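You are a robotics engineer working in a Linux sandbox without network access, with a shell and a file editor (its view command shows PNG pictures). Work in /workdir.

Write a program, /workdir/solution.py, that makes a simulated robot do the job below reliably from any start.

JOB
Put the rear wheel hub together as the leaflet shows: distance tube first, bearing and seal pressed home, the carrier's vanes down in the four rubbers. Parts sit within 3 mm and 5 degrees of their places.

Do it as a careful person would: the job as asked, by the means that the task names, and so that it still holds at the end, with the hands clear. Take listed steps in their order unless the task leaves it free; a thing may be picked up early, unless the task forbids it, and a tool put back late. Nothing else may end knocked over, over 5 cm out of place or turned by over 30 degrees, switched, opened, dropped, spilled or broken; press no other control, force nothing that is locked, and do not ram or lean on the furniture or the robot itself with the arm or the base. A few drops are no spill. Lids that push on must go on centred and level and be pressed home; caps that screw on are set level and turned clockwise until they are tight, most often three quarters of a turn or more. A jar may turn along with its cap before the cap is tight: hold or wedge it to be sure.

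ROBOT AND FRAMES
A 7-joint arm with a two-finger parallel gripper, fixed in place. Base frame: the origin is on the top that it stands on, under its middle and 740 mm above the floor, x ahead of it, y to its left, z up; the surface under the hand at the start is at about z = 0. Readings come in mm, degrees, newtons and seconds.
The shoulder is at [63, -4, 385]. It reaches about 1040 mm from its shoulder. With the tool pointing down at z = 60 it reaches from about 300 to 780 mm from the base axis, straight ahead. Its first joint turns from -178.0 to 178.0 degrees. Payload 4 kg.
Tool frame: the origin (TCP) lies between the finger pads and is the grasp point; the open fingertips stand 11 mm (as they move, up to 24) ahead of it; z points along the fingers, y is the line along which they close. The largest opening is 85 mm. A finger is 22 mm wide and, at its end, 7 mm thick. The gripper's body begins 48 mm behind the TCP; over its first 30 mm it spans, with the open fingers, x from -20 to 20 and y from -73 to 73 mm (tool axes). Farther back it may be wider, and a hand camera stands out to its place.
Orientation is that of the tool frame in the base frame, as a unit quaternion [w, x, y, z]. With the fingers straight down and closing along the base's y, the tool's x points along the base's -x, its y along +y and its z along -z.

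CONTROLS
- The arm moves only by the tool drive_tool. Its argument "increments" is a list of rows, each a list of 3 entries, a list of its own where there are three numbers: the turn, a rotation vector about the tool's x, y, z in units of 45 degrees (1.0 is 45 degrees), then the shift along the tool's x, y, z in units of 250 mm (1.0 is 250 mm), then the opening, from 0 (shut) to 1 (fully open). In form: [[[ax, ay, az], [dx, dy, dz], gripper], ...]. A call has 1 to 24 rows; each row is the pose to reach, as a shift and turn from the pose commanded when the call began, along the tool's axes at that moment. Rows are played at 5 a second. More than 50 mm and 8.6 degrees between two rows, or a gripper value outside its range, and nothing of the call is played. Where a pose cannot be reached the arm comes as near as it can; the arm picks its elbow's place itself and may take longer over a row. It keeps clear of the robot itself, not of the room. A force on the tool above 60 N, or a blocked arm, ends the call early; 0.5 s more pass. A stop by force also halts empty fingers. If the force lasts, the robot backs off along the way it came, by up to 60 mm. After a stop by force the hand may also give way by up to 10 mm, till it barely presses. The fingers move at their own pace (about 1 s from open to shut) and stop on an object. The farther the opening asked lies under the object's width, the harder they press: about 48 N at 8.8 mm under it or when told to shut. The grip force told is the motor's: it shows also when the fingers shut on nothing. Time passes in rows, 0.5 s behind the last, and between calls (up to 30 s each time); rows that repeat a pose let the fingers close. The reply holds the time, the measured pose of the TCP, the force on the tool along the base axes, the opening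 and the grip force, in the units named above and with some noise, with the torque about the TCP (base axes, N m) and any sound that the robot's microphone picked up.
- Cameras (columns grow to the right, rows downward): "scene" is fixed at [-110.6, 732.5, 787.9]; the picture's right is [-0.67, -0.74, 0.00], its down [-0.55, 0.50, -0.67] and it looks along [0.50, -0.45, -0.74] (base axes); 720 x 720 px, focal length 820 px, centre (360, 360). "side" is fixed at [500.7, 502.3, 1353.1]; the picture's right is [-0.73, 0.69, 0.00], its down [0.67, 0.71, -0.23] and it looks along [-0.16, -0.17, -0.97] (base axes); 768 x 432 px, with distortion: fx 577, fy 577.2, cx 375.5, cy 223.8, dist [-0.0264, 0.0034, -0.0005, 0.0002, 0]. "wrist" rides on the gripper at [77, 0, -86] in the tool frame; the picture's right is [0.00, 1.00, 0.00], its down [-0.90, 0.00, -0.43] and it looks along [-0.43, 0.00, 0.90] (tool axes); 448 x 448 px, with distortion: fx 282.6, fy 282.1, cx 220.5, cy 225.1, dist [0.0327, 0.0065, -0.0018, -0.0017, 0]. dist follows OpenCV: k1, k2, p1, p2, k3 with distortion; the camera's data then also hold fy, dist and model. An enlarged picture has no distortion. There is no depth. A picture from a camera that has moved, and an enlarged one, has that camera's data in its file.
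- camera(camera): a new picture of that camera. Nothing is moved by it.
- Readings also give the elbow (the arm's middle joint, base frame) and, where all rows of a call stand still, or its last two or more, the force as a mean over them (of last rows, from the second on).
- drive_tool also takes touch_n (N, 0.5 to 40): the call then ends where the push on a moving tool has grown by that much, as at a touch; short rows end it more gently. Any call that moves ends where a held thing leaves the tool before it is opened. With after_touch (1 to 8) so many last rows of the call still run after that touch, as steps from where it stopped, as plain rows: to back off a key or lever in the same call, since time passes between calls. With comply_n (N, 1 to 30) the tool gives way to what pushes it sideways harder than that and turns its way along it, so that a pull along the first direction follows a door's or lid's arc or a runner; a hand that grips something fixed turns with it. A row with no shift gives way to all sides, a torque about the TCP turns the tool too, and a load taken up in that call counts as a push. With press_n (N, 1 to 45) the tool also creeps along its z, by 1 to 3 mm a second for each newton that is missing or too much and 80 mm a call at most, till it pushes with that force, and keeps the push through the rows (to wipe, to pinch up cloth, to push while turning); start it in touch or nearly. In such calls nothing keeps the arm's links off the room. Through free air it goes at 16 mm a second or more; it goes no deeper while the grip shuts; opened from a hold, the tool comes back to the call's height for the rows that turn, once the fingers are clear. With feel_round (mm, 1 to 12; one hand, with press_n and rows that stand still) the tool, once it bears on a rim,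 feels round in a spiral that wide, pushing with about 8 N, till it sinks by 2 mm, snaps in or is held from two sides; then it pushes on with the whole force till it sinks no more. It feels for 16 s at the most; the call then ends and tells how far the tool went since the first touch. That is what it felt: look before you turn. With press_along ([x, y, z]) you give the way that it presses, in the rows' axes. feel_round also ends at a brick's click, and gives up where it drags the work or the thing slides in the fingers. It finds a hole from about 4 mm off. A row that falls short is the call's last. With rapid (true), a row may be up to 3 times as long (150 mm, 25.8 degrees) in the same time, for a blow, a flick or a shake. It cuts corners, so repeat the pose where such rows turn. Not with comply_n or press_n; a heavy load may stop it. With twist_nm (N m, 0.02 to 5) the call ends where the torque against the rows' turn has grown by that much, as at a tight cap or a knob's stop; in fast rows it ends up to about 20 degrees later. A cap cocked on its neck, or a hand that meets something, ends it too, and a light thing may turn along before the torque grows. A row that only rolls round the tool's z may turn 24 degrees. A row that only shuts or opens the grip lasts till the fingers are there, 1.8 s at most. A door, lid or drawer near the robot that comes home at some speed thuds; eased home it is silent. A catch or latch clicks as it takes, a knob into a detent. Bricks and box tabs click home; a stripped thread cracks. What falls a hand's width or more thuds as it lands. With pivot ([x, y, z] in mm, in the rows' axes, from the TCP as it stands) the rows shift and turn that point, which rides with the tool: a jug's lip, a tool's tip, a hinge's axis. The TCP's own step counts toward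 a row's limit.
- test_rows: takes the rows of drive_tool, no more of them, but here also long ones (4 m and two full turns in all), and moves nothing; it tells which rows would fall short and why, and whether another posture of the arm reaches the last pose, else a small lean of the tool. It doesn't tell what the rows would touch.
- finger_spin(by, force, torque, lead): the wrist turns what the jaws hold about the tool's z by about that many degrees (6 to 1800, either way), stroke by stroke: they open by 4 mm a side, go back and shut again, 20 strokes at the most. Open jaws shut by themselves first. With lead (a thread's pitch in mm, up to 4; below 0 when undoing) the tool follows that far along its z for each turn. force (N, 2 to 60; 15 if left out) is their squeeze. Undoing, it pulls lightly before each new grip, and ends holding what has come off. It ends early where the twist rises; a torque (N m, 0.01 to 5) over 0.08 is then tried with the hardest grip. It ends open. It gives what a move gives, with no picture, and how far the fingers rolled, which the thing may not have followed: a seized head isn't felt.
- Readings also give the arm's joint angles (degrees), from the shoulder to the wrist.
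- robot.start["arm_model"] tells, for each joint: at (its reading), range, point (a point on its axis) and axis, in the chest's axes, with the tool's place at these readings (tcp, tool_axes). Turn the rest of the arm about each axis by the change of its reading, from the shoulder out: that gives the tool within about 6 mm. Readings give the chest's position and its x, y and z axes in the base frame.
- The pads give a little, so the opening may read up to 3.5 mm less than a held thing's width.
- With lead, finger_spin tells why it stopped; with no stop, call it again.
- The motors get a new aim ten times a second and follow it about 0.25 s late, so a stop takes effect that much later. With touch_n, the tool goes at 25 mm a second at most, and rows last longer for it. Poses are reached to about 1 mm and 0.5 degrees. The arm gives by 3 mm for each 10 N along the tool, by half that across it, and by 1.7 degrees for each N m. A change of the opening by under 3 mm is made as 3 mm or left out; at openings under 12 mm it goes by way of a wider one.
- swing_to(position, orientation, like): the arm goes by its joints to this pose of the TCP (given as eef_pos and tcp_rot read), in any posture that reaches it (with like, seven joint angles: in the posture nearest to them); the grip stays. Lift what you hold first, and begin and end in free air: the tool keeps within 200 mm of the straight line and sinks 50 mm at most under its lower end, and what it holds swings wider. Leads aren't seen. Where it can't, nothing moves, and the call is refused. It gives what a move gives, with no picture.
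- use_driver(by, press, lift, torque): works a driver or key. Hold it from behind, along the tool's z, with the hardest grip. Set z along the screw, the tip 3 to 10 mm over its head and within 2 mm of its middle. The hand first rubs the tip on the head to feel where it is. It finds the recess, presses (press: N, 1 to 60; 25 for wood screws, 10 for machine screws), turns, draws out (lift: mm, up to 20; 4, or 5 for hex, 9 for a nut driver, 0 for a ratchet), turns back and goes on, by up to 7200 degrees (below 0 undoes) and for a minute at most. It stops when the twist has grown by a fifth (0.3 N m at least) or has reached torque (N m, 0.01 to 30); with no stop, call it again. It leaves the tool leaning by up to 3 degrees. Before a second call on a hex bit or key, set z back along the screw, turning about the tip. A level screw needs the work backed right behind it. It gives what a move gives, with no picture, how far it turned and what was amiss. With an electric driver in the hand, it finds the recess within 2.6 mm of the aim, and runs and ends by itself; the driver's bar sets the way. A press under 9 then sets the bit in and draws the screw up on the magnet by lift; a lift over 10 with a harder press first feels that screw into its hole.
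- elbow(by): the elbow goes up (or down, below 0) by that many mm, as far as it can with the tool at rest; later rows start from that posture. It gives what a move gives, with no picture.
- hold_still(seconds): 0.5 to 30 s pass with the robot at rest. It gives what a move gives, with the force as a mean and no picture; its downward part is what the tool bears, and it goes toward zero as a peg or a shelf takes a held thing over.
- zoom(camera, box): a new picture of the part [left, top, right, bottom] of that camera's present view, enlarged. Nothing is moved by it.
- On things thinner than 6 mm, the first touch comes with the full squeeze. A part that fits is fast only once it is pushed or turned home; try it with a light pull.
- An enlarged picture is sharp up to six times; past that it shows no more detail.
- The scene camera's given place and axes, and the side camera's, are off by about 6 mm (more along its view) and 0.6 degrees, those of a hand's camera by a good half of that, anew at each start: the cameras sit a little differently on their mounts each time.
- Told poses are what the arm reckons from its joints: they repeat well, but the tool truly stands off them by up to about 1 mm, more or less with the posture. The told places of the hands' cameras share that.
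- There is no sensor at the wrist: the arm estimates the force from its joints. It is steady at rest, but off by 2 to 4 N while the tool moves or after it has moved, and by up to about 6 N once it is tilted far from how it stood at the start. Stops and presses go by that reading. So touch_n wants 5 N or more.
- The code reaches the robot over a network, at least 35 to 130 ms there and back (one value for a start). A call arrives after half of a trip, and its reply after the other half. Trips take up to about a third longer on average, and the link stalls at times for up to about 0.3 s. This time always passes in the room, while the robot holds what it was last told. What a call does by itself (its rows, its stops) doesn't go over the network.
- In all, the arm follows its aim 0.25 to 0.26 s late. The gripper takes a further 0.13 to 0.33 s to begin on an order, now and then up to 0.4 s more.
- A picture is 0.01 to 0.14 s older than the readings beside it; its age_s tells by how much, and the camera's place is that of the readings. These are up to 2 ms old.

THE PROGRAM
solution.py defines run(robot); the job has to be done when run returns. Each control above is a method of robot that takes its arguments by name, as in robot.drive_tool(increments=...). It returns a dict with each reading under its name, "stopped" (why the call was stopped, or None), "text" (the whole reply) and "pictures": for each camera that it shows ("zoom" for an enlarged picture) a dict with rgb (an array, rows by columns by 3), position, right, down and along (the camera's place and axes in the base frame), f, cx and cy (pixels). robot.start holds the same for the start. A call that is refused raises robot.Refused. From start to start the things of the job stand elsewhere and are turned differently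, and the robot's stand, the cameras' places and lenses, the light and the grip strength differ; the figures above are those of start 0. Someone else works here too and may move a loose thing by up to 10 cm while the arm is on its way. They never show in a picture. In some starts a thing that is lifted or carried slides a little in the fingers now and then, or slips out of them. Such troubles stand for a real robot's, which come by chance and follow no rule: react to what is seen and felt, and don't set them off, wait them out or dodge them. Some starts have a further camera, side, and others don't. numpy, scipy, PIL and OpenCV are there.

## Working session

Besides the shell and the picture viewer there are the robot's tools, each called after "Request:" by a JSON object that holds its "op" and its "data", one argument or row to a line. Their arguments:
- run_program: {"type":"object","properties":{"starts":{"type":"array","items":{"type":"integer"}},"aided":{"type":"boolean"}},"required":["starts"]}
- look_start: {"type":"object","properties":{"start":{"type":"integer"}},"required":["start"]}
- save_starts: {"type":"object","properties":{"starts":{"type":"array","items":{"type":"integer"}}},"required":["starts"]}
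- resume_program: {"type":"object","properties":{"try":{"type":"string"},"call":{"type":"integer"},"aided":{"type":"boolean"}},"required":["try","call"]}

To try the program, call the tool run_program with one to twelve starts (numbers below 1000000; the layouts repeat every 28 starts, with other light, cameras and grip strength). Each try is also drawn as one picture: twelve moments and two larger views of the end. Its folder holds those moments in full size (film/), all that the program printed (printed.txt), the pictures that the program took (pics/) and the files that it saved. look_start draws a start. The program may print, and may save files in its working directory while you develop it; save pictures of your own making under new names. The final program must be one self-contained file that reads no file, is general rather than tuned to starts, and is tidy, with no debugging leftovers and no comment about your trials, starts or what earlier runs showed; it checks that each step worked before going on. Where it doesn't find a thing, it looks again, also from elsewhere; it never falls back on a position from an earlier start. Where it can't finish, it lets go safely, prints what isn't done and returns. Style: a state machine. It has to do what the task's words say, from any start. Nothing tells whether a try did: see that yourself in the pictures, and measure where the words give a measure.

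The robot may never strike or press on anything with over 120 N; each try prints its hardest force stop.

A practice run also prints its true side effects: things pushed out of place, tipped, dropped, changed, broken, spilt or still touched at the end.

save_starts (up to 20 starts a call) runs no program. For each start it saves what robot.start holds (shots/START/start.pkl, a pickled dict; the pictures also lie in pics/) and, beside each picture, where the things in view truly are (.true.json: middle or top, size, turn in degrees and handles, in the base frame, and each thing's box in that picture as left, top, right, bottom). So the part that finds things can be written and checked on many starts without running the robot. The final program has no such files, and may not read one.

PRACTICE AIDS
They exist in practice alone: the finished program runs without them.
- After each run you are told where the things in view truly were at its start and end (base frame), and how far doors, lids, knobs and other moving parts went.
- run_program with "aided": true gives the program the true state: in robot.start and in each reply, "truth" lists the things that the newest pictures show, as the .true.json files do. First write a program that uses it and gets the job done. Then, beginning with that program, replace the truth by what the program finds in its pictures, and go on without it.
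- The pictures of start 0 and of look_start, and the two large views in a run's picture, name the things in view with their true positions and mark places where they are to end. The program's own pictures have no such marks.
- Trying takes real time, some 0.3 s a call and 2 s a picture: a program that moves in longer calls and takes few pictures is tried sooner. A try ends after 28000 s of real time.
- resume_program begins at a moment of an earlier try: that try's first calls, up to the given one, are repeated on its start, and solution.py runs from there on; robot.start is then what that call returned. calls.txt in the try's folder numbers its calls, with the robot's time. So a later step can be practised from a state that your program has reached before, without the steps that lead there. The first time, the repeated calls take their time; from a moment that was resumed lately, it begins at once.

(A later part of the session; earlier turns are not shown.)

```bash
cd /workdir && wc -l src/* && cat build.sh && cat src/a1_base.py src/a2_arm.py src/a3_parts.py
```

```text
   98 src/a1_base.py
  241 src/a2_arm.py
  157 src/a3_parts.py
  111 src/a4_view.py
  141 src/a5_fit.py
  174 src/a6_find.py
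  220 src/a7_plan.py
  298 src/a8_bench.py
  361 src/a9_job.py
  202 src/z_dev.py
 2003 total
#!/bin/sh
cd /workdir
cat src/a[1-9]*.py > solution.py
if [ "$1" = dev ]; then echo "$2" >> solution.py; cat src/z_dev.py >> solution.py; fi
python3 -m py_compile solution.py && wc -l solution.py
"""Puts the rear wheel hub together: tube, bearing, rubbers, carrier, seal, collar.

Lengths are in mm, angles in degrees, forces in N. A pose is a 4 x 4 matrix in
the base frame. A part's own frame lies in the middle of its top face, z up.
"""
import functools
import itertools
from dataclasses import dataclass, replace

import cv2
import numpy as np
from scipy.spatial.transform import Rotation


class Setback(Exception):
    """A step did not go as planned; the state machine recovers from it."""


# ---------------------------------------------------------------- poses

def pose_of(position, rotation=np.eye(3)):
    pose = np.eye(4)
    pose[:3, :3], pose[:3, 3] = rotation, position
    return pose


def rotation_of(vector):
    return Rotation.from_rotvec(vector, degrees=True).as_matrix()


def vector_of(rotation):
    return Rotation.from_matrix(rotation).as_rotvec(degrees=True)


def twist(six):
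    """The pose of a shift (first three numbers) and a rotation vector."""
    return pose_of(six[:3], rotation_of(six[3:]))


def upright(position, yaw=0.0):
    return pose_of(position, rotation_of([0, 0, yaw]))


def inverse(pose):
    return pose_of(-pose[:3, :3].T @ pose[:3, 3], pose[:3, :3].T)


def apply(pose, points):
    return np.asarray(points, float) @ pose[:3, :3].T + pose[:3, 3]


def shifted(pose, shift):
    return pose_of(pose[:3, 3] + shift, pose[:3, :3])


def raised(pose, by):
    return shifted(pose, [0, 0, by])


def wrap(angle):
    return (angle + 180) % 360 - 180


def heading(vector):
    return np.degrees(np.arctan2(vector[1], vector[0]))


def unit(angle):
    return np.array([np.cos(np.radians(angle)), np.sin(np.radians(angle)), 0 * angle]).T


def apart(pose, other):
    """The level distance between two poses."""
    return np.linalg.norm(pose[:2, 3] - other[:2, 3])


def lean_of(pose):
    """How far the pose's z axis is off the vertical."""
    return np.degrees(np.arccos(min(abs(pose[2, 2]), 1.0)))


def pointing_down(yaw, pitch=0.0):
    """The tool's rotation with the camera out at heading yaw; pitch lowers the camera."""
    return rotation_of([0, 0, yaw]) @ np.diag([1.0, -1.0, -1.0]) @ rotation_of([0, -pitch, 0])


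def tilt_and_yaw(pose):
    """Splits a tool's rotation into a tilt about a level axis and a yaw."""
    axis = np.cross([0, 0, -1.0], pose[:3, 2])
    size = np.linalg.norm(axis)
    tilt = axis / max(size, 1e-12) * np.degrees(np.arctan2(size, -pose[2, 2]))
    return tilt, heading(rotation_of(-tilt) @ pose[:3, 0])


def box_corners(*sides):
    return np.array(list(itertools.product(*sides)), float)


# ---------------------------------------------------------------- arm and hand

SHOULDER = np.array([60.0, 0.0, 384.8])
UPPER_ARM, FOREARM, WRIST_TO_TCP = 420.8, 314.3, 309.5
WRIST_REACH = (272.0, 722.0)
WRIST_OFF_AXIS = 260.0  # any nearer, and the elbow leans back over the base
LEFTMOST = 98.0         # beyond this azimuth the arm meets the pole on its base plate
GIVE = 0.45             # mm that the arm gives for each N along the tool
WIDEST = 85.0
FINGER_HALF_WIDTH, FINGER_THICKNESS = 11.0, 7.0
SAFE_HEIGHT = 300.0     # with the TCP this high, the fingers clear the leaflet
CARRY_HEIGHT = 205.0    # with the TCP this high, the hand's body and camera clear it


def fingertip(opening):
    """How far the fingertips stand ahead of the TCP."""
    return 23.6 - 12.6 * (max(opening - 10, 0) / 75) ** 2


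def finger_boxes(opening):
    """The fingers and their links, as x, y and z ranges in the tool frame."""
    tip, inner = fingertip(opening), opening / 2
    layers = [(FINGER_HALF_WIDTH, FINGER_THICKNESS, (tip - 10, tip)),
              (FINGER_HALF_WIDTH, 14, (tip - 37, tip - 10)), (16, 30, (-50, tip - 37))]
    return [((-half, half), (side * inner, side * (inner + thick)), span)
            for side in (-1, 1) for half, thick, span in layers]


def finger_corners(opening):
    return np.concatenate([box_corners(*box) for box in finger_boxes(opening)])


@functools.lru_cache
def hand_points(opening):
    """Points that fill the hand, its camera and the wrist."""
    span = max(62, opening / 2 + 30)
    boxes = finger_boxes(opening) + [
        ((-20, 20), (-span, span), (-80, -48)), ((-38, 38), (-42, 42), (-310, -80)),
        ((62, 105), (-24, 24), (-125, -75)), ((-62, -38), (-24, 24), (-150, -90)),
        ((38, 80), (-47, 47), (-175, -145))]
    return np.concatenate([
        box_corners(*(np.linspace(a, b, int(abs(b - a) / 19) + 2) for a, b in box))
        for box in boxes])


def wrist_of(pose):
    return pose[:3, 3] - WRIST_TO_TCP * pose[:3, 2] - SHOULDER


def posture(pose):
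    """The joint angles for a tool pose with the elbow up, or None if out of reach."""
    wrist = wrist_of(pose)
    reach = np.linalg.norm(wrist)
    azimuth = heading(wrist)
    if (not WRIST_REACH[0] <= reach <= WRIST_REACH[1] or np.hypot(*wrist[:2]) < WRIST_OFF_AXIS
            or not -LEFTMOST - 30 < azimuth < LEFTMOST):
        return None
    shoulder = np.degrees(np.arccos(wrist[2] / reach) - np.arccos(
        (reach ** 2 + UPPER_ARM ** 2 - FOREARM ** 2) / (2 * reach * UPPER_ARM)))
    elbow = np.degrees(np.arccos(
        (reach ** 2 - UPPER_ARM ** 2 - FOREARM ** 2) / (2 * UPPER_ARM * FOREARM)))
    forearm = rotation_of([0, 0, azimuth]) @ rotation_of([0, shoulder + elbow, 0])
    hand = forearm.T @ pose[:3, :3]
    swivel = (heading(hand[:, 2]) + 90) % 180 - 90
    hand = rotation_of([0, 0, -swivel]) @ hand
    bend = np.degrees(np.arctan2(hand[0, 2], hand[2, 2]))
    roll = np.degrees(np.arctan2(hand[1, 0], -hand[1, 1]))
    return np.array([azimuth, shoulder, 0, elbow, -swivel, bend, roll])


class Arm:
    """Straight, guarded moves in the base frame."""

    def __init__(self, robot):
        self.robot = robot
        self.heard = ""
        self.load = None        # the width of what the fingers should be holding
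        self.read(robot.start)
        self.aim = self.pose
        self.opening = min(self.width, WIDEST)

    def read(self, reply):
        w, x, y, z = reply["tcp_rot"]
        self.pose = pose_of(reply["eef_pos"], Rotation.from_quat([x, y, z, w]).as_matrix())
        self.joints = np.array(reply["joint angles"])
        self.elbow = np.array(reply["elbow"])
        self.width, self.squeeze = reply["grip_width"], reply["grip_force"]
        self.push = reply["ft_force"][2]
        self.stopped = reply.get("stopped") or ""
        self.heard += reply.get("text", "").partition("heard:")[2]

    @property
    def flipped(self):
        """Whether the wrist has turned over, which shifts the last joint by half a turn."""
        return abs(self.joints[4]) > 90

    @property
    def holding(self):
        return self.load is not None and abs(self.width - self.load) < 4 and self.squeeze > 1.5

    def check_hold(self):
        if self.load is not None and not self.holding:
            raise Setback("it is not in the fingers")

    def roll_for(self, pose):
        """The last joint's angle at a pose, or None if the arm cannot take the pose."""
        joints = posture(pose)
        return None if joints is None else wrap(joints[6] + 180 * self.flipped)

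    def strain(self, *poses):
        """How awkward the worst of these poses is: 0 is easy, infinite is impossible."""
        worst = 0
        for pose in poses:
            joints, wrist = posture(pose), wrist_of(pose)
            if joints is None or abs(joints[5]) > 110:
                return np.inf
            swivel, bend, roll = abs(joints[4]), joints[5], abs(wrap(joints[6] + 180 * self.flipped))
            excesses = (roll / 110, (roll - 140) / 8, (swivel - (65 if bend > 0 else 20)) / 8,
                        (325 - np.hypot(*wrist[:2])) / 35, (np.linalg.norm(wrist) - 680) / 40)
            worst = max(worst, sum(max(excess, 0) ** 2 for excess in excesses))
        return worst

    def drive(self, path, **options):
        """Plays poses as rows; tells whether all of them were played."""
        for first in range(0, len(path), 24):
            chunk = path[first:first + 24]
            steps = [inverse(self.aim) @ pose for pose in chunk]
            rows = [[(vector_of(step[:3, :3]) / 45).tolist(), (step[:3, 3] / 250).tolist(),
                     self.opening / WIDEST] for step in steps]
            self.read(self.robot.drive_tool(increments=rows, **options))
            self.aim = chunk[-1]
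            miss = inverse(self.aim) @ self.pose
            off = np.linalg.norm(miss[:3, 3]) > 4 or np.linalg.norm(vector_of(miss[:3, :3])) > 3
            if self.stopped or (off and not options):
                self.aim = self.pose
                return False
        return True

    def path_to(self, goal, step):
        """A straight path, turning the way that keeps the last joint within its range."""
        (tilt, yaw), (end_tilt, end_yaw) = tilt_and_yaw(self.aim), tilt_and_yaw(goal)
        turn = wrap(end_yaw - yaw)
        roll, end_roll = self.roll_for(self.aim), self.roll_for(goal)
        if abs(turn) > 10 and end_roll is not None:
            roll = self.joints[6] + (0 if roll is None else wrap(roll - self.joints[6]))
            likely = end_roll - roll + wrap(heading(wrist_of(goal)) - heading(wrist_of(self.aim)))
            turn = likely + wrap(turn - likely)
        shift = goal[:3, 3] - self.aim[:3, 3]
        count = int(max(np.linalg.norm(shift) / step,
                        (abs(turn) + np.linalg.norm(end_tilt - tilt)) / 8)) + 1
        path = [pose_of(self.aim[:3, 3] + part * shift,
                        rotation_of(tilt + part * (end_tilt - tilt))
                        @ pointing_down(yaw + part * turn))
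                for part in np.linspace(0, 1, count + 1)[1:]]
        nearest = min(320, *(np.hypot(*wrist_of(pose)[:2]) for pose in (self.aim, goal)))
        path = [self.within_reach(pose, nearest) for pose in path[:-1]] + [goal]
        for index in range(200):    # where the path bends round the base, its steps grow
            pair = [self.aim, *path][index:index + 2]
            while len(pair) == 2 and apart(*pair) > 38 and len(path) < 200:
                halfway = pose_of((pair[0] + pair[1])[:3, 3] / 2, pair[1][:3, :3])
                pair[1] = self.within_reach(halfway, nearest)
                path.insert(index, pair[1])
        return path + [goal]

    @staticmethod
    def within_reach(pose, nearest=WRIST_OFF_AXIS):
        """Moves a waypoint level, so that the wrist is neither too near nor too far."""
        wrist = wrist_of(pose)
        level = np.linalg.norm(wrist[:2])
        near, far = (np.sqrt(max(reach ** 2 - wrist[2] ** 2, nearest ** 2))
                     for reach in WRIST_REACH)
        return shifted(pose, unit(heading(wrist)) * (np.clip(level, near, far) - level))

    def move(self, goal, step=35):
        """Goes to a pose through free air."""
        for _ in range(4):
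            arrived = self.drive(self.path_to(goal, step))
            self.check_hold()
            if arrived:
                return
            if self.stopped and "left the tool" not in self.stopped:
                raise Setback(f"a move was {self.stopped}")
        raise Setback("the arm fell short of a pose")

    def rise(self, height):
        if self.pose[2, 3] < height - 2:
            self.move(self.within_reach(raised(self.aim, height - self.aim[2, 3])), step=20)

    def travel(self, goal, height=SAFE_HEIGHT):
        """Goes up to a height, across and down to a pose."""
        self.rise(height)
        if goal[2, 3] < height - 2:
            self.move(self.within_reach(raised(goal, height - goal[2, 3])))
            self.elbow_up()
        self.move(goal)
        self.elbow_up()

    def settle(self, goal):
        """Goes to a nearby pose and trims out what the joints leave over."""
        self.move(goal, step=15)
        for _ in range(3):
            shift = goal[:3, 3] - self.pose[:3, 3]
            turn = vector_of(goal[:3, :3] @ self.pose[:3, :3].T)
            if np.linalg.norm(shift[:2]) < 0.45 and np.abs(turn).max() < 0.4:
                break
            self.drive([pose_of(self.aim[:3, 3] + 0.6 * shift,
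                                rotation_of(0.6 * turn) @ self.aim[:3, :3])] * 2)

    def lower(self, height, touch=8, step=4):
        """Lowers the TCP to a height or to a touch; returns what is left of the way."""
        goal = raised(self.aim, height - self.pose[2, 3])
        self.drive(self.path_to(goal, step), touch_n=touch)
        self.check_hold()
        return self.pose[2, 3] - height

    def lift(self, by, step=15):
        self.move(raised(self.aim, by + self.pose[2, 3] - self.aim[2, 3]), step)

    def grip(self, opening):
        self.opening = float(np.clip(opening, 0, WIDEST))
        for _ in range(2):
            if self.drive([self.aim] * 3):
                break

    def press(self, force):
        """Pushes straight down with a force; returns the height that the TCP comes to."""
        down = self.aim[:3, :3].T @ [0, 0, -1.0]
        steady = min(force, 45)
        self.drive([self.aim] * 10, press_n=steady, press_along=down.tolist())
        self.aim = raised(self.pose, -GIVE * steady)
        if force > steady:
            self.drive([raised(self.aim, -GIVE * (force - steady))] * 4)
            self.aim = raised(self.pose, -GIVE * force)
        return self.pose[2, 3]

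    def elbow_up(self):
        """Brings the elbow back over the arm if it has wandered to a side."""
        if abs((self.elbow - SHOULDER) @ unit(heading(wrist_of(self.pose)) + 90)) > 45:
            self.read(self.robot.elbow(by=300))


# ---------------------------------------------------------------- the parts

@dataclass(frozen=True)
class Part:
    name: str
    height: float
    radius: float
    colour: str
    rings: tuple = ()       # its round edges, as (radius, z)
    face: tuple = (0, 0)    # the radii between which the colour shows from above
    home: float = 0.0       # the height of its top in the finished hub
    entry: float = 0.0      # the height of the rim that its foot goes through
    width: float = 0.0      # the gripper's opening on it
    depth: float = 0.0      # how far below its top the fingertips take it
    most_pitch: float = 0.0  # the tool's steepest pitch with which it can be put in
    pushes: tuple = (8, 20)  # the forces up to which it is lowered in the fingers
    press_opening: float = 0.0
    press_forces: tuple = (10,)
    snaps: bool = False
    tips: tuple = ()        # the turns about its y axis in which it can lie when fallen

    @property
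    def sided(self):
        return 180 in self.tips


HUB = Part("hub", 78, 73, "grey", face=(57, 66), home=78,
           rings=((19.7, 0), (28.97, 0), (57.35, 0), (61.7, 0),
                  (18.7, -1), (29.95, -1), (56.35, -1), (62.55, -1)))
TUBE = Part("distance tube", 55, 10, "grey", face=(6.6, 9.2),
            rings=((6.4, 0), (9.25, 0), (10.1, -0.9)),
            home=69.5, entry=78, width=20, depth=9, most_pitch=50, tips=(90,))
BEARING = Part("bearing", 12, 18.5, "grey", face=(15.7, 18),
               rings=((6.45, 0), (8.85, 0), (15.6, 0), (17.9, 0)),
               home=82, entry=78, width=36.7, depth=7, most_pitch=10,
               press_opening=24, press_forces=(30, 45, 54), snaps=True, tips=(90,))
RUBBER = Part("rubber", 28, 38, "black",
              home=86, entry=78, width=25.3, depth=11, most_pitch=10,
              pushes=(24, 36), press_forces=(28, 42), tips=(90, 180, 270))
CARRIER = Part("sprocket carrier", 54, 73, "grey", face=(19, 64),
               rings=((18.65, 0), (23.55, 0), (17.6, -1), (34.9, -20)),
               home=120, entry=86, width=48, depth=13, most_pitch=28,
               pushes=(14, 26), press_opening=34, press_forces=(25, 42))
SEAL = Part("dust seal", 9, 17.5, "red", face=(13, 17.2),
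            rings=((13.7, 0), (14.9, 0), (15.8, 0), (17.5, -1), (12.45, -1)),
            home=124.3, entry=120, width=9.9, depth=5.5, most_pitch=0,
            press_opening=22, press_forces=(30, 45, 54), snaps=True, tips=(90, 180))
COLLAR = Part("collar", 25, 12.4, "gold", face=(6.8, 11.8),
              rings=((6.45, 0), (11.5, 0), (12.3, -0.9)),
              home=135.3, entry=124.3, width=24.8, depth=9, most_pitch=50,
              pushes=(6,), press_forces=(15, 30), tips=(90,))
CAPPED_HUB = replace(CARRIER, name="hub with its carrier", height=CARRIER.home)
LEAFLET_ORDER = (TUBE, BEARING, RUBBER, RUBBER, RUBBER, RUBBER, CARRIER, SEAL, COLLAR)

NUTS_HEIGHT = 104.4         # of the sprocket's nuts in the finished hub
SEAL_SQUASHED = 21          # the opening that holds the seal from outside
POCKET_RADIUS = 40.2        # from the hub's axis to a seated rubber's origin
RUBBER_WAIST = 2.0          # from a rubber's origin out to the middle of the grip
RUBBER_LENGTH = 73.0
RUBBER_SQUASH = 0.955       # its width in the grip, as a share of its free width
LOBE_SIDE = [(-8.7, 4.9), (15.4, 4.9), (13.3, 16.2), (8.5, 27.1), (1.4, 37), (-15.4, 20.3)]
LOBE_END = [(-7.8, 6), (14.1, 5.6), (12.1, 15.9), (7.65, 26.4), (1.6, 35), (-13.5, 19.8)]
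LOBE = np.array([(x, y, z) for polygon, z in (
    (LOBE_END, -28), (LOBE_SIDE, -25.8), (LOBE_SIDE, -2.2), (LOBE_END, 0)) for x, y in polygon])
RUBBER_BODIES = (LOBE, LOBE * [1, -1, 1], box_corners((-6.3, 11.9), (-6, 6), (-28, -24.7)))

TUBE_SHEEN = box_corners((-9, -3), (-7, 7), (-54.5, -0.5))   # the rest of a lying tube mirrors the bench

# An outline is an array of points on a part's edges, each with a second point just beside it.


def ring_outline(radius, z, middle=(0, 0)):
    angles = np.linspace(0, 360, int(30 + 1.2 * radius), endpoint=False)
    return radius * np.stack([unit(angles), unit(angles + 1)], axis=1) + [*middle, z]


def line_outline(start, end):
    parts = np.linspace(0.12, 0.88, int(np.linalg.norm(np.subtract(end, start)) / 1.6) + 2)
    return start + (parts[:, None, None] + [[0], [0.01]]) * np.subtract(end, start)


def fourfold(outline, first=0.0):
    return np.concatenate([apply(upright([0, 0, 0], first + 90 * k), outline) for k in range(4)])


RIBS = fourfold(np.concatenate([line_outline([31, y, z], [56, y, z]) for y, z in (
    (1.6, 0), (-1.6, 0), (2.5, -0.9), (-2.5, -0.9))]), 45)
HEXAGON = [46, 0, -16.6] + 6.25 * unit(np.arange(30.0, 391, 60))
NUTS = fourfold(np.concatenate([ring_outline(3.95, -15.6, (46, 0)),
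                                *map(line_outline, HEXAGON, HEXAGON[1:])]))


def hulls_of(view, bodies, pose):
    return [cv2.convexHull(view.project(apply(pose, body)).astype(np.float32)) for body in bodies]


def rings_of(part):
    return np.concatenate([ring_outline(*ring) for ring in part.rings])


def outline_of(part, view, pose):
    """The edges to look for: a standing round part's rings, or else the silhouette."""
    if part.rings and stands(pose):
        return rings_of(part)
    bodies = bodies_of(part)
    hulls, kept = hulls_of(view, bodies, pose), []
    for body, own in zip(bodies[:2], hulls):
        pixels = view.project(apply(pose, body)).astype(np.float32)
        corners = body[cv2.convexHull(pixels, returnPoints=False).ravel()]
        edge = np.concatenate([line_outline(a, b) for a, b in zip(corners, np.roll(corners, 1, 0))])
        kept += [pair for pair, pixel in zip(edge, view.project(apply(pose, edge[:, 0])))
                 if all(cv2.pointPolygonTest(hull, pixel.tolist(), True) < -1
                        for hull in hulls if hull is not own)]
    return np.array(kept)


def flank_of(part, view, pose):
    """The two sides of a plain cylinder and the near arc of its foot."""
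    towards = heading(apply(inverse(pose), view.eye[:3, 3]))
    foot = ring_outline(part.radius - 0.3, 0.4 - part.height)
    sides = [line_outline(rim - [0, 0, 1], rim - [0, 0, part.height])
             for rim in part.radius * unit(towards + np.array([-84.0, 84.0]))]
    return np.concatenate([foot[foot[:, 0] @ unit(towards) > 0.2 * part.radius], *sides])


def bodies_of(part):
    """Convex point sets that make up a part."""
    if part is RUBBER:
        return RUBBER_BODIES
    layers = [(part.radius, 0, -part.height)]
    if part is HUB:
        layers = [(63, 8, -29), (part.radius, -27, -part.height)]
    elif part.rings == CARRIER.rings:
        layers = [(25, 0, -20), (part.radius, -20, -part.height)]
    circle = unit(np.arange(0, 360, 15))
    return [np.concatenate([radius * circle + [0, 0, z] for z in ends]) for radius, *ends in layers]


def stands(pose):
    return pose[2, 2] > 0.5


def middle_of(part, pose):
    return apply(pose, [0, 0, -part.height / 2])


def to_rest(part, pose, place):
    """The shift that sets a part down on the bench with its middle over a place."""
    lowest = apply(pose, np.concatenate(bodies_of(part)))[:, 2].min()
    return np.array([*(place - middle_of(part, pose))[:2], -lowest])


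def tips_needed(part, pose):
    """The quarter turns that it takes to stand a part the right way up."""
    return round(1 - (pose[2, 2] if part.sided else abs(pose[2, 2])))
```

```bash
cd /workdir && cat src/a9_job.py
```

```text
# ---------------------------------------------------------------- the state machine

MOST_SETBACKS = 8           # for each part
MOST_PARKINGS = 12
MOST_SEARCHES = 3
MOST_PRESSES = 2
HEAVY_REACH = 805.0         # farther out the shoulder cannot lift the carrier
# A part that catches on the rim of its seat is tried again so far along the tool's x and y.
NUDGES = ((0, 0), (-0.7, 0), (-0.4, 0.6), (-0.4, -0.6), (0.4, 0.6), (0.4, -0.6), (-1.3, 0))


class Job:
    """Each state is a method that returns the next state."""

    def __init__(self, robot):
        self.arm = Arm(robot)
        self.eyes = Eyes(robot, self.arm)
        self.bench = Bench(self.arm, self.eyes)
        self.troubles = (Setback, robot.Refused)
        self.todo = list(LEAFLET_ORDER)
        self.calibrated = False
        self.setbacks = 0
        self.place = None       # where the part stands on the bench
        self.grasp = None
        self.taken_at = None    # the tool's pose when it took the part
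        self.held = None        # the part's pose in the tool frame
        self.parking = None     # where to stand the part, to take it anew
        self.seat = 0           # which of the part's seats it goes into
        self.grip_setbacks = 0
        self.catches = 0
        self.parkings = 0
        self.searches = 0
        self.failed_grasps = []
        self.presses = 0        # since the part was let go in its seat
        self.pressed = False    # whether the last press brought it home
        self.astray = False     # whether it may have been left anywhere on the hub
        self.stray = None
        self.giving_up = False
        self.pockets = set()    # those whose rubbers are pressed home

    @property
    def part(self):
        return self.todo[0]

    def run(self):
        closing = {self.put_back: self.set_down, self.set_down: self.withdraw, self.withdraw: None}
        state = self.find_hub
        while state:
            try:
                state = state()
            except self.troubles as trouble:
                print(f"Setback in {state.__name__}: {trouble}.")
                self.setbacks += 1
                state = (closing.get(state, self.withdraw) if self.giving_up else
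                         self.recover if self.setbacks <= MOST_SETBACKS else self.give_up)
        missing = ", ".join(part.name for part in self.todo)
        print(f"Not done: {missing}." if missing else "The hub is put together.")

    def find_hub(self):
        self.arm.rise(SAFE_HEIGHT)
        self.bench.find_hub([HUB])
        return self.calibrate

    def calibrate(self):
        self.bench.calibrate_cameras()
        self.calibrated = True
        return self.inspect_hub

    def inspect_hub(self):
        """Sees from above whether the present part is in its seat, astray on the hub, or neither."""
        part, bench = self.part, self.bench
        view = bench.view_hub([HUB, CAPPED_HUB] if part is CARRIER
                              else [HUB] if CARRIER in self.todo else [CAPPED_HUB])
        if part is RUBBER:
            seated = self.presses and self.seat in bench.filled_pockets(view)
        else:
            seated = (self.presses or self.astray) and bench.shows_in_hub(view, part)
        if seated and self.pressed:
            bench.tidy = bench.plan_of(view)
            return self.tick_off
        if seated and self.presses < MOST_PRESSES:
            return self.press_home
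        if self.pressed:
            raise Setback("it does not show in its seat")
        if not (self.presses or self.astray):
            bench.tidy = bench.plan_of(view)
        self.presses, self.stray = 0, bench.stray_in(view)
        return self.find_part if self.stray is None else self.take_off_hub

    def tick_off(self):
        part = self.todo.pop(0)
        print(f"The {part.name} is in its place.")
        if part is RUBBER:
            self.pockets.add(self.seat)
        self.setbacks = self.parkings = self.searches = self.presses = 0
        self.astray = self.pressed = False
        return self.find_part if self.todo else self.withdraw

    def take_off_hub(self):
        """Takes a part that lies astray on the hub, by what stands above all that belongs there."""
        arm, part = self.arm, self.part
        middle, across, width = self.stray
        outwards = (middle - self.bench.top[:3, 3])
        floor = max(part.entry, RUBBER.home * (part is RUBBER)) + 1
        if self.bench.shape is CAPPED_HUB and np.linalg.norm(outwards) > 28:
            # On the sprocket the fingers have to pass by the boss.
            middle = middle + unit(heading(outwards)) * max(38 - np.linalg.norm(outwards), 0)
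            floor, across = NUTS_HEIGHT + 1, heading(outwards) + 90
        tool = min((pose_of([*middle[:2], floor + fingertip(0)], pointing_down(across + turn))
                    for turn in (-90, 90)), key=arm.strain)
        arm.opening = min(max(width, part.width) + 24, WIDEST)
        arm.travel(raised(tool, 65))
        if arm.lower(tool[2, 3]) > 2:
            arm.lift(4)
        arm.grip(SEAL_SQUASHED if part is SEAL and width > 28 else 0)
        if arm.width < 4 or arm.squeeze < 1.5:
            print(f"The {part.name} could not be taken off the hub.")
            arm.grip(arm.width + 8)
            return self.find_part
        arm.load = arm.width
        arm.lift(30, step=6)
        return self.put_back

    def find_part(self):
        self.arm.rise(SAFE_HEIGHT)
        self.arm.opening = WIDEST
        self.place = self.bench.find(self.part)
        if self.place is None:
            print(f"The {self.part.name} is nowhere to be seen.")
            self.searches += 1
            return self.inspect_hub if self.searches < MOST_SEARCHES else self.give_up
        self.grip_setbacks = self.catches = 0
        return self.plan_grasp

    def open_seats(self):
        return {index: seat for index, seat in enumerate(self.bench.seats(self.part))
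                if self.part is not RUBBER or index not in self.pockets}

    def plan_grasp(self):
        """Chooses how to take the part, and where to stand it if that grip cannot put it in."""
        def further_cost(grasp, held):
            failures = sum(abs(wrap(grasp.yaw - other.yaw)) < 20 and abs(grasp.pitch - other.pitch) < 8
                           for other in self.failed_grasps)
            return 5 * failures ** 2 + (
                choose_placing(self.arm, self.open_seats(), held)[0] if grasp.direct else 0)

        space = self.bench.room_round(self.part, self.place)
        self.grasp = choose_grasp(self.arm, space, self.part, self.place, further_cost)
        if self.grasp is None:
            raise Setback("it is out of reach")
        self.parking = None
        return self.approach if self.grasp.direct else self.plan_parking

    def plan_parking(self):
        held = inverse(self.grasp.tool(self.part, self.place)) @ self.place
        space, places = self.bench.room_to_park(self.part, self.place)
        self.parking = choose_parking(self.arm, space, self.part, self.grasp, held, places)
        if self.parking is None:
            raise Setback("there is no room to take it anew")
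        return self.approach

    def approach(self):
        """Brings the open fingers round the part, looking again on the way down."""
        arm, part = self.arm, self.part
        top = 2 * middle_of(part, self.place)[2]

        def over_part(gap):
            tool = self.grasp.tool(part, self.place)
            return raised(tool, top + gap - apply(tool, finger_corners(arm.opening))[:, 2].min())

        gaps = (max(72 - top, 20), 8)
        self.failed_grasps.append(self.grasp)   # until it proves good
        arm.opening = self.grasp.opening
        arm.travel(over_part(gaps[0]))
        for gap in gaps:
            if gap != gaps[0] and arm.lower(over_part(gap)[2, 3]) > 3:
                raise Setback("the hand met something on the way down")
            if stands(self.place):
                self.place, score = self.bench.measure(part, self.place, 5)
                if score < 0.42:
                    self.failed_grasps.pop()
                    raise Setback("it is no longer where it was")
            arm.settle(over_part(gap))
        if arm.lower(self.grasp.tool(part, self.place)[2, 3]) > 2:
            raise Setback("the fingers met something beside it")
        return self.take

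    def take(self):
        self.arm.grip(self.grasp.shut)
        self.taken_at, self.stray = self.arm.pose, None
        self.held = inverse(self.arm.pose) @ self.place
        self.arm.load = self.grasp.width
        self.arm.check_hold()
        self.failed_grasps = []
        self.bench.forget(self.place)
        too_far = np.hypot(*self.arm.pose[:2, 3]) - HEAVY_REACH
        if self.part is CARRIER and too_far > 0:
            inwards = too_far * unit(heading(-self.arm.pose[:, 3]))
            self.arm.move(raised(shifted(self.arm.aim, inwards), 3), step=6)
        self.arm.lift(15, step=8)
        return self.carry

    def look_in_hand(self, size):
        """Updates how the part is held; returns the view, with the part hidden."""
        view = self.eyes.wrist((self.arm.pose @ self.held)[:3, 3] - [0, 0, self.part.height / 3], size)
        pose, score = fit_held(view, self.part, view.tool @ self.held)
        if score < 0.3:
            raise Setback("it cannot be made out in the hand")
        self.held = inverse(view.tool) @ pose
        view.hide_part(self.part, pose)
        return view

    def carry(self):
        self.arm.rise(CARRY_HEIGHT)
        if self.parking is not None:
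            return self.park
        self.look_in_hand(2 * self.part.radius + 50)
        strain, self.seat = choose_placing(self.arm, self.open_seats(), self.held)
        if not np.isfinite(strain):
            raise Setback("the hand cannot bring it to its seat")
        return self.align

    def tool_at(self, top):
        """The tool's pose that has the part over its seat, with its top at this height."""
        seat = raised(self.bench.seats(self.part)[self.seat], top - self.part.home)
        return seat @ inverse(self.held) @ pose_of([*NUDGES[self.catches % len(NUDGES)], 0])

    def align(self):
        """Sees the part and the hub in one picture and brings the one over the other."""
        arm, part = self.arm, self.part
        hover = max(part.entry, RUBBER.home * bool(self.pockets)) + part.height + 8
        # The carrier would hide the hub, so the hub is seen from beside it.
        tool = self.tool_at(hover + 12)
        back = (65 - self.grasp.pitch) * (part is CARRIER)
        arm.travel(shifted(tool, -back * unit(heading(tool[:, 0]))), CARRY_HEIGHT)
        if part is CARRIER:
            view = self.eyes.wrist(self.bench.hub[:3, 3], 170)
            view.hide_part(part, view.tool @ self.held)
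            if not self.bench.refit_hub(view, 5):
                raise Setback("the hub is not where it was")
        for _ in range(4):
            arm.settle(self.tool_at(hover))
            view = self.look_in_hand(2 * part.radius + 90)
            if part is not CARRIER and not self.bench.refit_hub(view, 4):
                raise Setback("the hub is not where it was")
            if part is COLLAR:
                self.bench.refit_hub(view, 0.6, SEAL)
            if apart(self.tool_at(hover), arm.pose) < 1.4:
                arm.settle(self.tool_at(hover))
                return self.insert
        raise Setback("it does not come to rest over its seat")

    def insert(self):
        """Lowers the part as far as the fingers can follow it."""
        arm, part = self.arm, self.part
        finger_drop = -apply(inverse(self.held), finger_corners(arm.width))[:, 2].min()
        top = max(part.home - 1, part.entry + 0.8 + finger_drop)
        height = self.tool_at(top)[2, 3]
        way_in = part.entry + part.height - top
        for push in part.pushes:
            left = arm.lower(height - 1.2, touch=push, step=min(push / 4, 4)) - 1.2
            if not 1.5 < left < way_in + 1:
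                break
        if left < max(1.8, way_in / 2):
            return self.let_go
        self.catches += 1
        if self.catches % len(NUDGES) == 0:
            raise Setback("it does not go into its seat")
        return self.align

    def release(self, opening):
        self.arm.load = None
        self.arm.grip(opening)
        self.arm.lift(self.part.depth + 12)

    def let_go(self):
        self.release(self.grasp.width + 8)
        return self.press_home

    def park(self):
        """Stands the part on the bench, to take it anew."""
        tool = self.parking @ inverse(self.held)
        self.arm.travel(raised(tool, 65), SAFE_HEIGHT if self.grasp.tipping else CARRY_HEIGHT)
        if self.arm.lower(tool[2, 3] - 8) > (25 if self.grasp.tipping else 16):
            raise Setback("something is in the way on the bench")
        self.release(self.grasp.opening)
        self.bench.leads.append((1.0, self.part, self.parking))
        self.parkings += 1
        return self.inspect_hub if self.parkings < MOST_PARKINGS else self.give_up

    def press_home(self):
        """Presses on the part with the fingertips, harder till it is at its height or snaps."""
        arm, part = self.arm, self.part
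        seat = self.bench.seats(part)[self.seat if part is RUBBER else 0]
        tip = fingertip(part.press_opening)
        yaws = (heading(seat[:, 0]) + np.array([-90, 90]) if part is RUBBER
                else tilt_and_yaw(arm.aim)[1] + np.arange(0, 360, 30))
        tools = [pose_of(seat[:3, 3] + [0, 0, tip + 32], pointing_down(yaw)) for yaw in yaws]
        tool = min(tools, key=lambda tool: arm.strain(tool)
                   + np.linalg.norm(tool[:3, 0] - arm.aim[:3, 0]))
        arm.rise(tool[2, 3])
        arm.opening = part.press_opening
        arm.move(tool)
        arm.settle(tool)
        arm.heard = ""
        self.presses += 1
        if arm.lower(part.home + tip - 4.5) < 2:
            self.presses = MOST_PRESSES
            raise Setback("the fingers do not feel it in its seat")
        for force in part.press_forces:
            proud = arm.press(force) - tip - part.home
            if "snap" in arm.heard or proud < (-2 if part.snaps else 1):
                break
        arm.lift(25)
        if proud > (2 if "snap" in arm.heard else 0.7 if part.snaps else 1.5):
            raise Setback(f"it stands {proud:.1f} mm proud")
        self.pressed = True
        return self.inspect_hub

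    def recover(self):
        """Goes on with a part that is still held; else clears the hand and looks anew."""
        self.arm.grip(self.arm.opening)
        self.pressed = False
        if self.arm.holding:
            self.grip_setbacks += 1
            return self.carry if self.grip_setbacks < 2 and self.stray is None else self.put_back
        if self.arm.load is not None or self.presses:
            self.bench.fallen[self.part] = [upright([*self.arm.pose[:2, 3], 0])]
            self.astray = True
        self.arm.load = None
        self.arm.grip(max(self.arm.opening, self.arm.width + 6))
        self.arm.rise(SAFE_HEIGHT)
        return self.inspect_hub if self.calibrated else self.find_hub

    def put_back(self):
        """Brings the part back over the place that it was taken from."""
        self.arm.travel(raised(self.taken_at, 80), CARRY_HEIGHT)
        return self.set_down

    def set_down(self):
        """Lowers the part till it touches, however it is held, and lets go."""
        arm = self.arm
        arm.lower(arm.pose[2, 3] + 2 - apply(arm.pose, finger_corners(arm.width))[:, 2].min())
        self.release(max(self.grasp.opening, arm.width + 10))
        self.bench.fallen[self.part] = [upright([*arm.pose[:2, 3], 0])]
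        self.parkings += 1
        self.giving_up |= self.parkings >= MOST_PARKINGS
        return self.withdraw if self.giving_up else self.inspect_hub

    def give_up(self):
        self.giving_up = True
        return self.put_back if self.arm.holding else self.withdraw

    def withdraw(self):
        if self.arm.load is not None:
            self.release(max(self.grasp.opening, self.arm.width + 10))
        self.arm.rise(SAFE_HEIGHT)


def run(robot):
    Job(robot).run()
```

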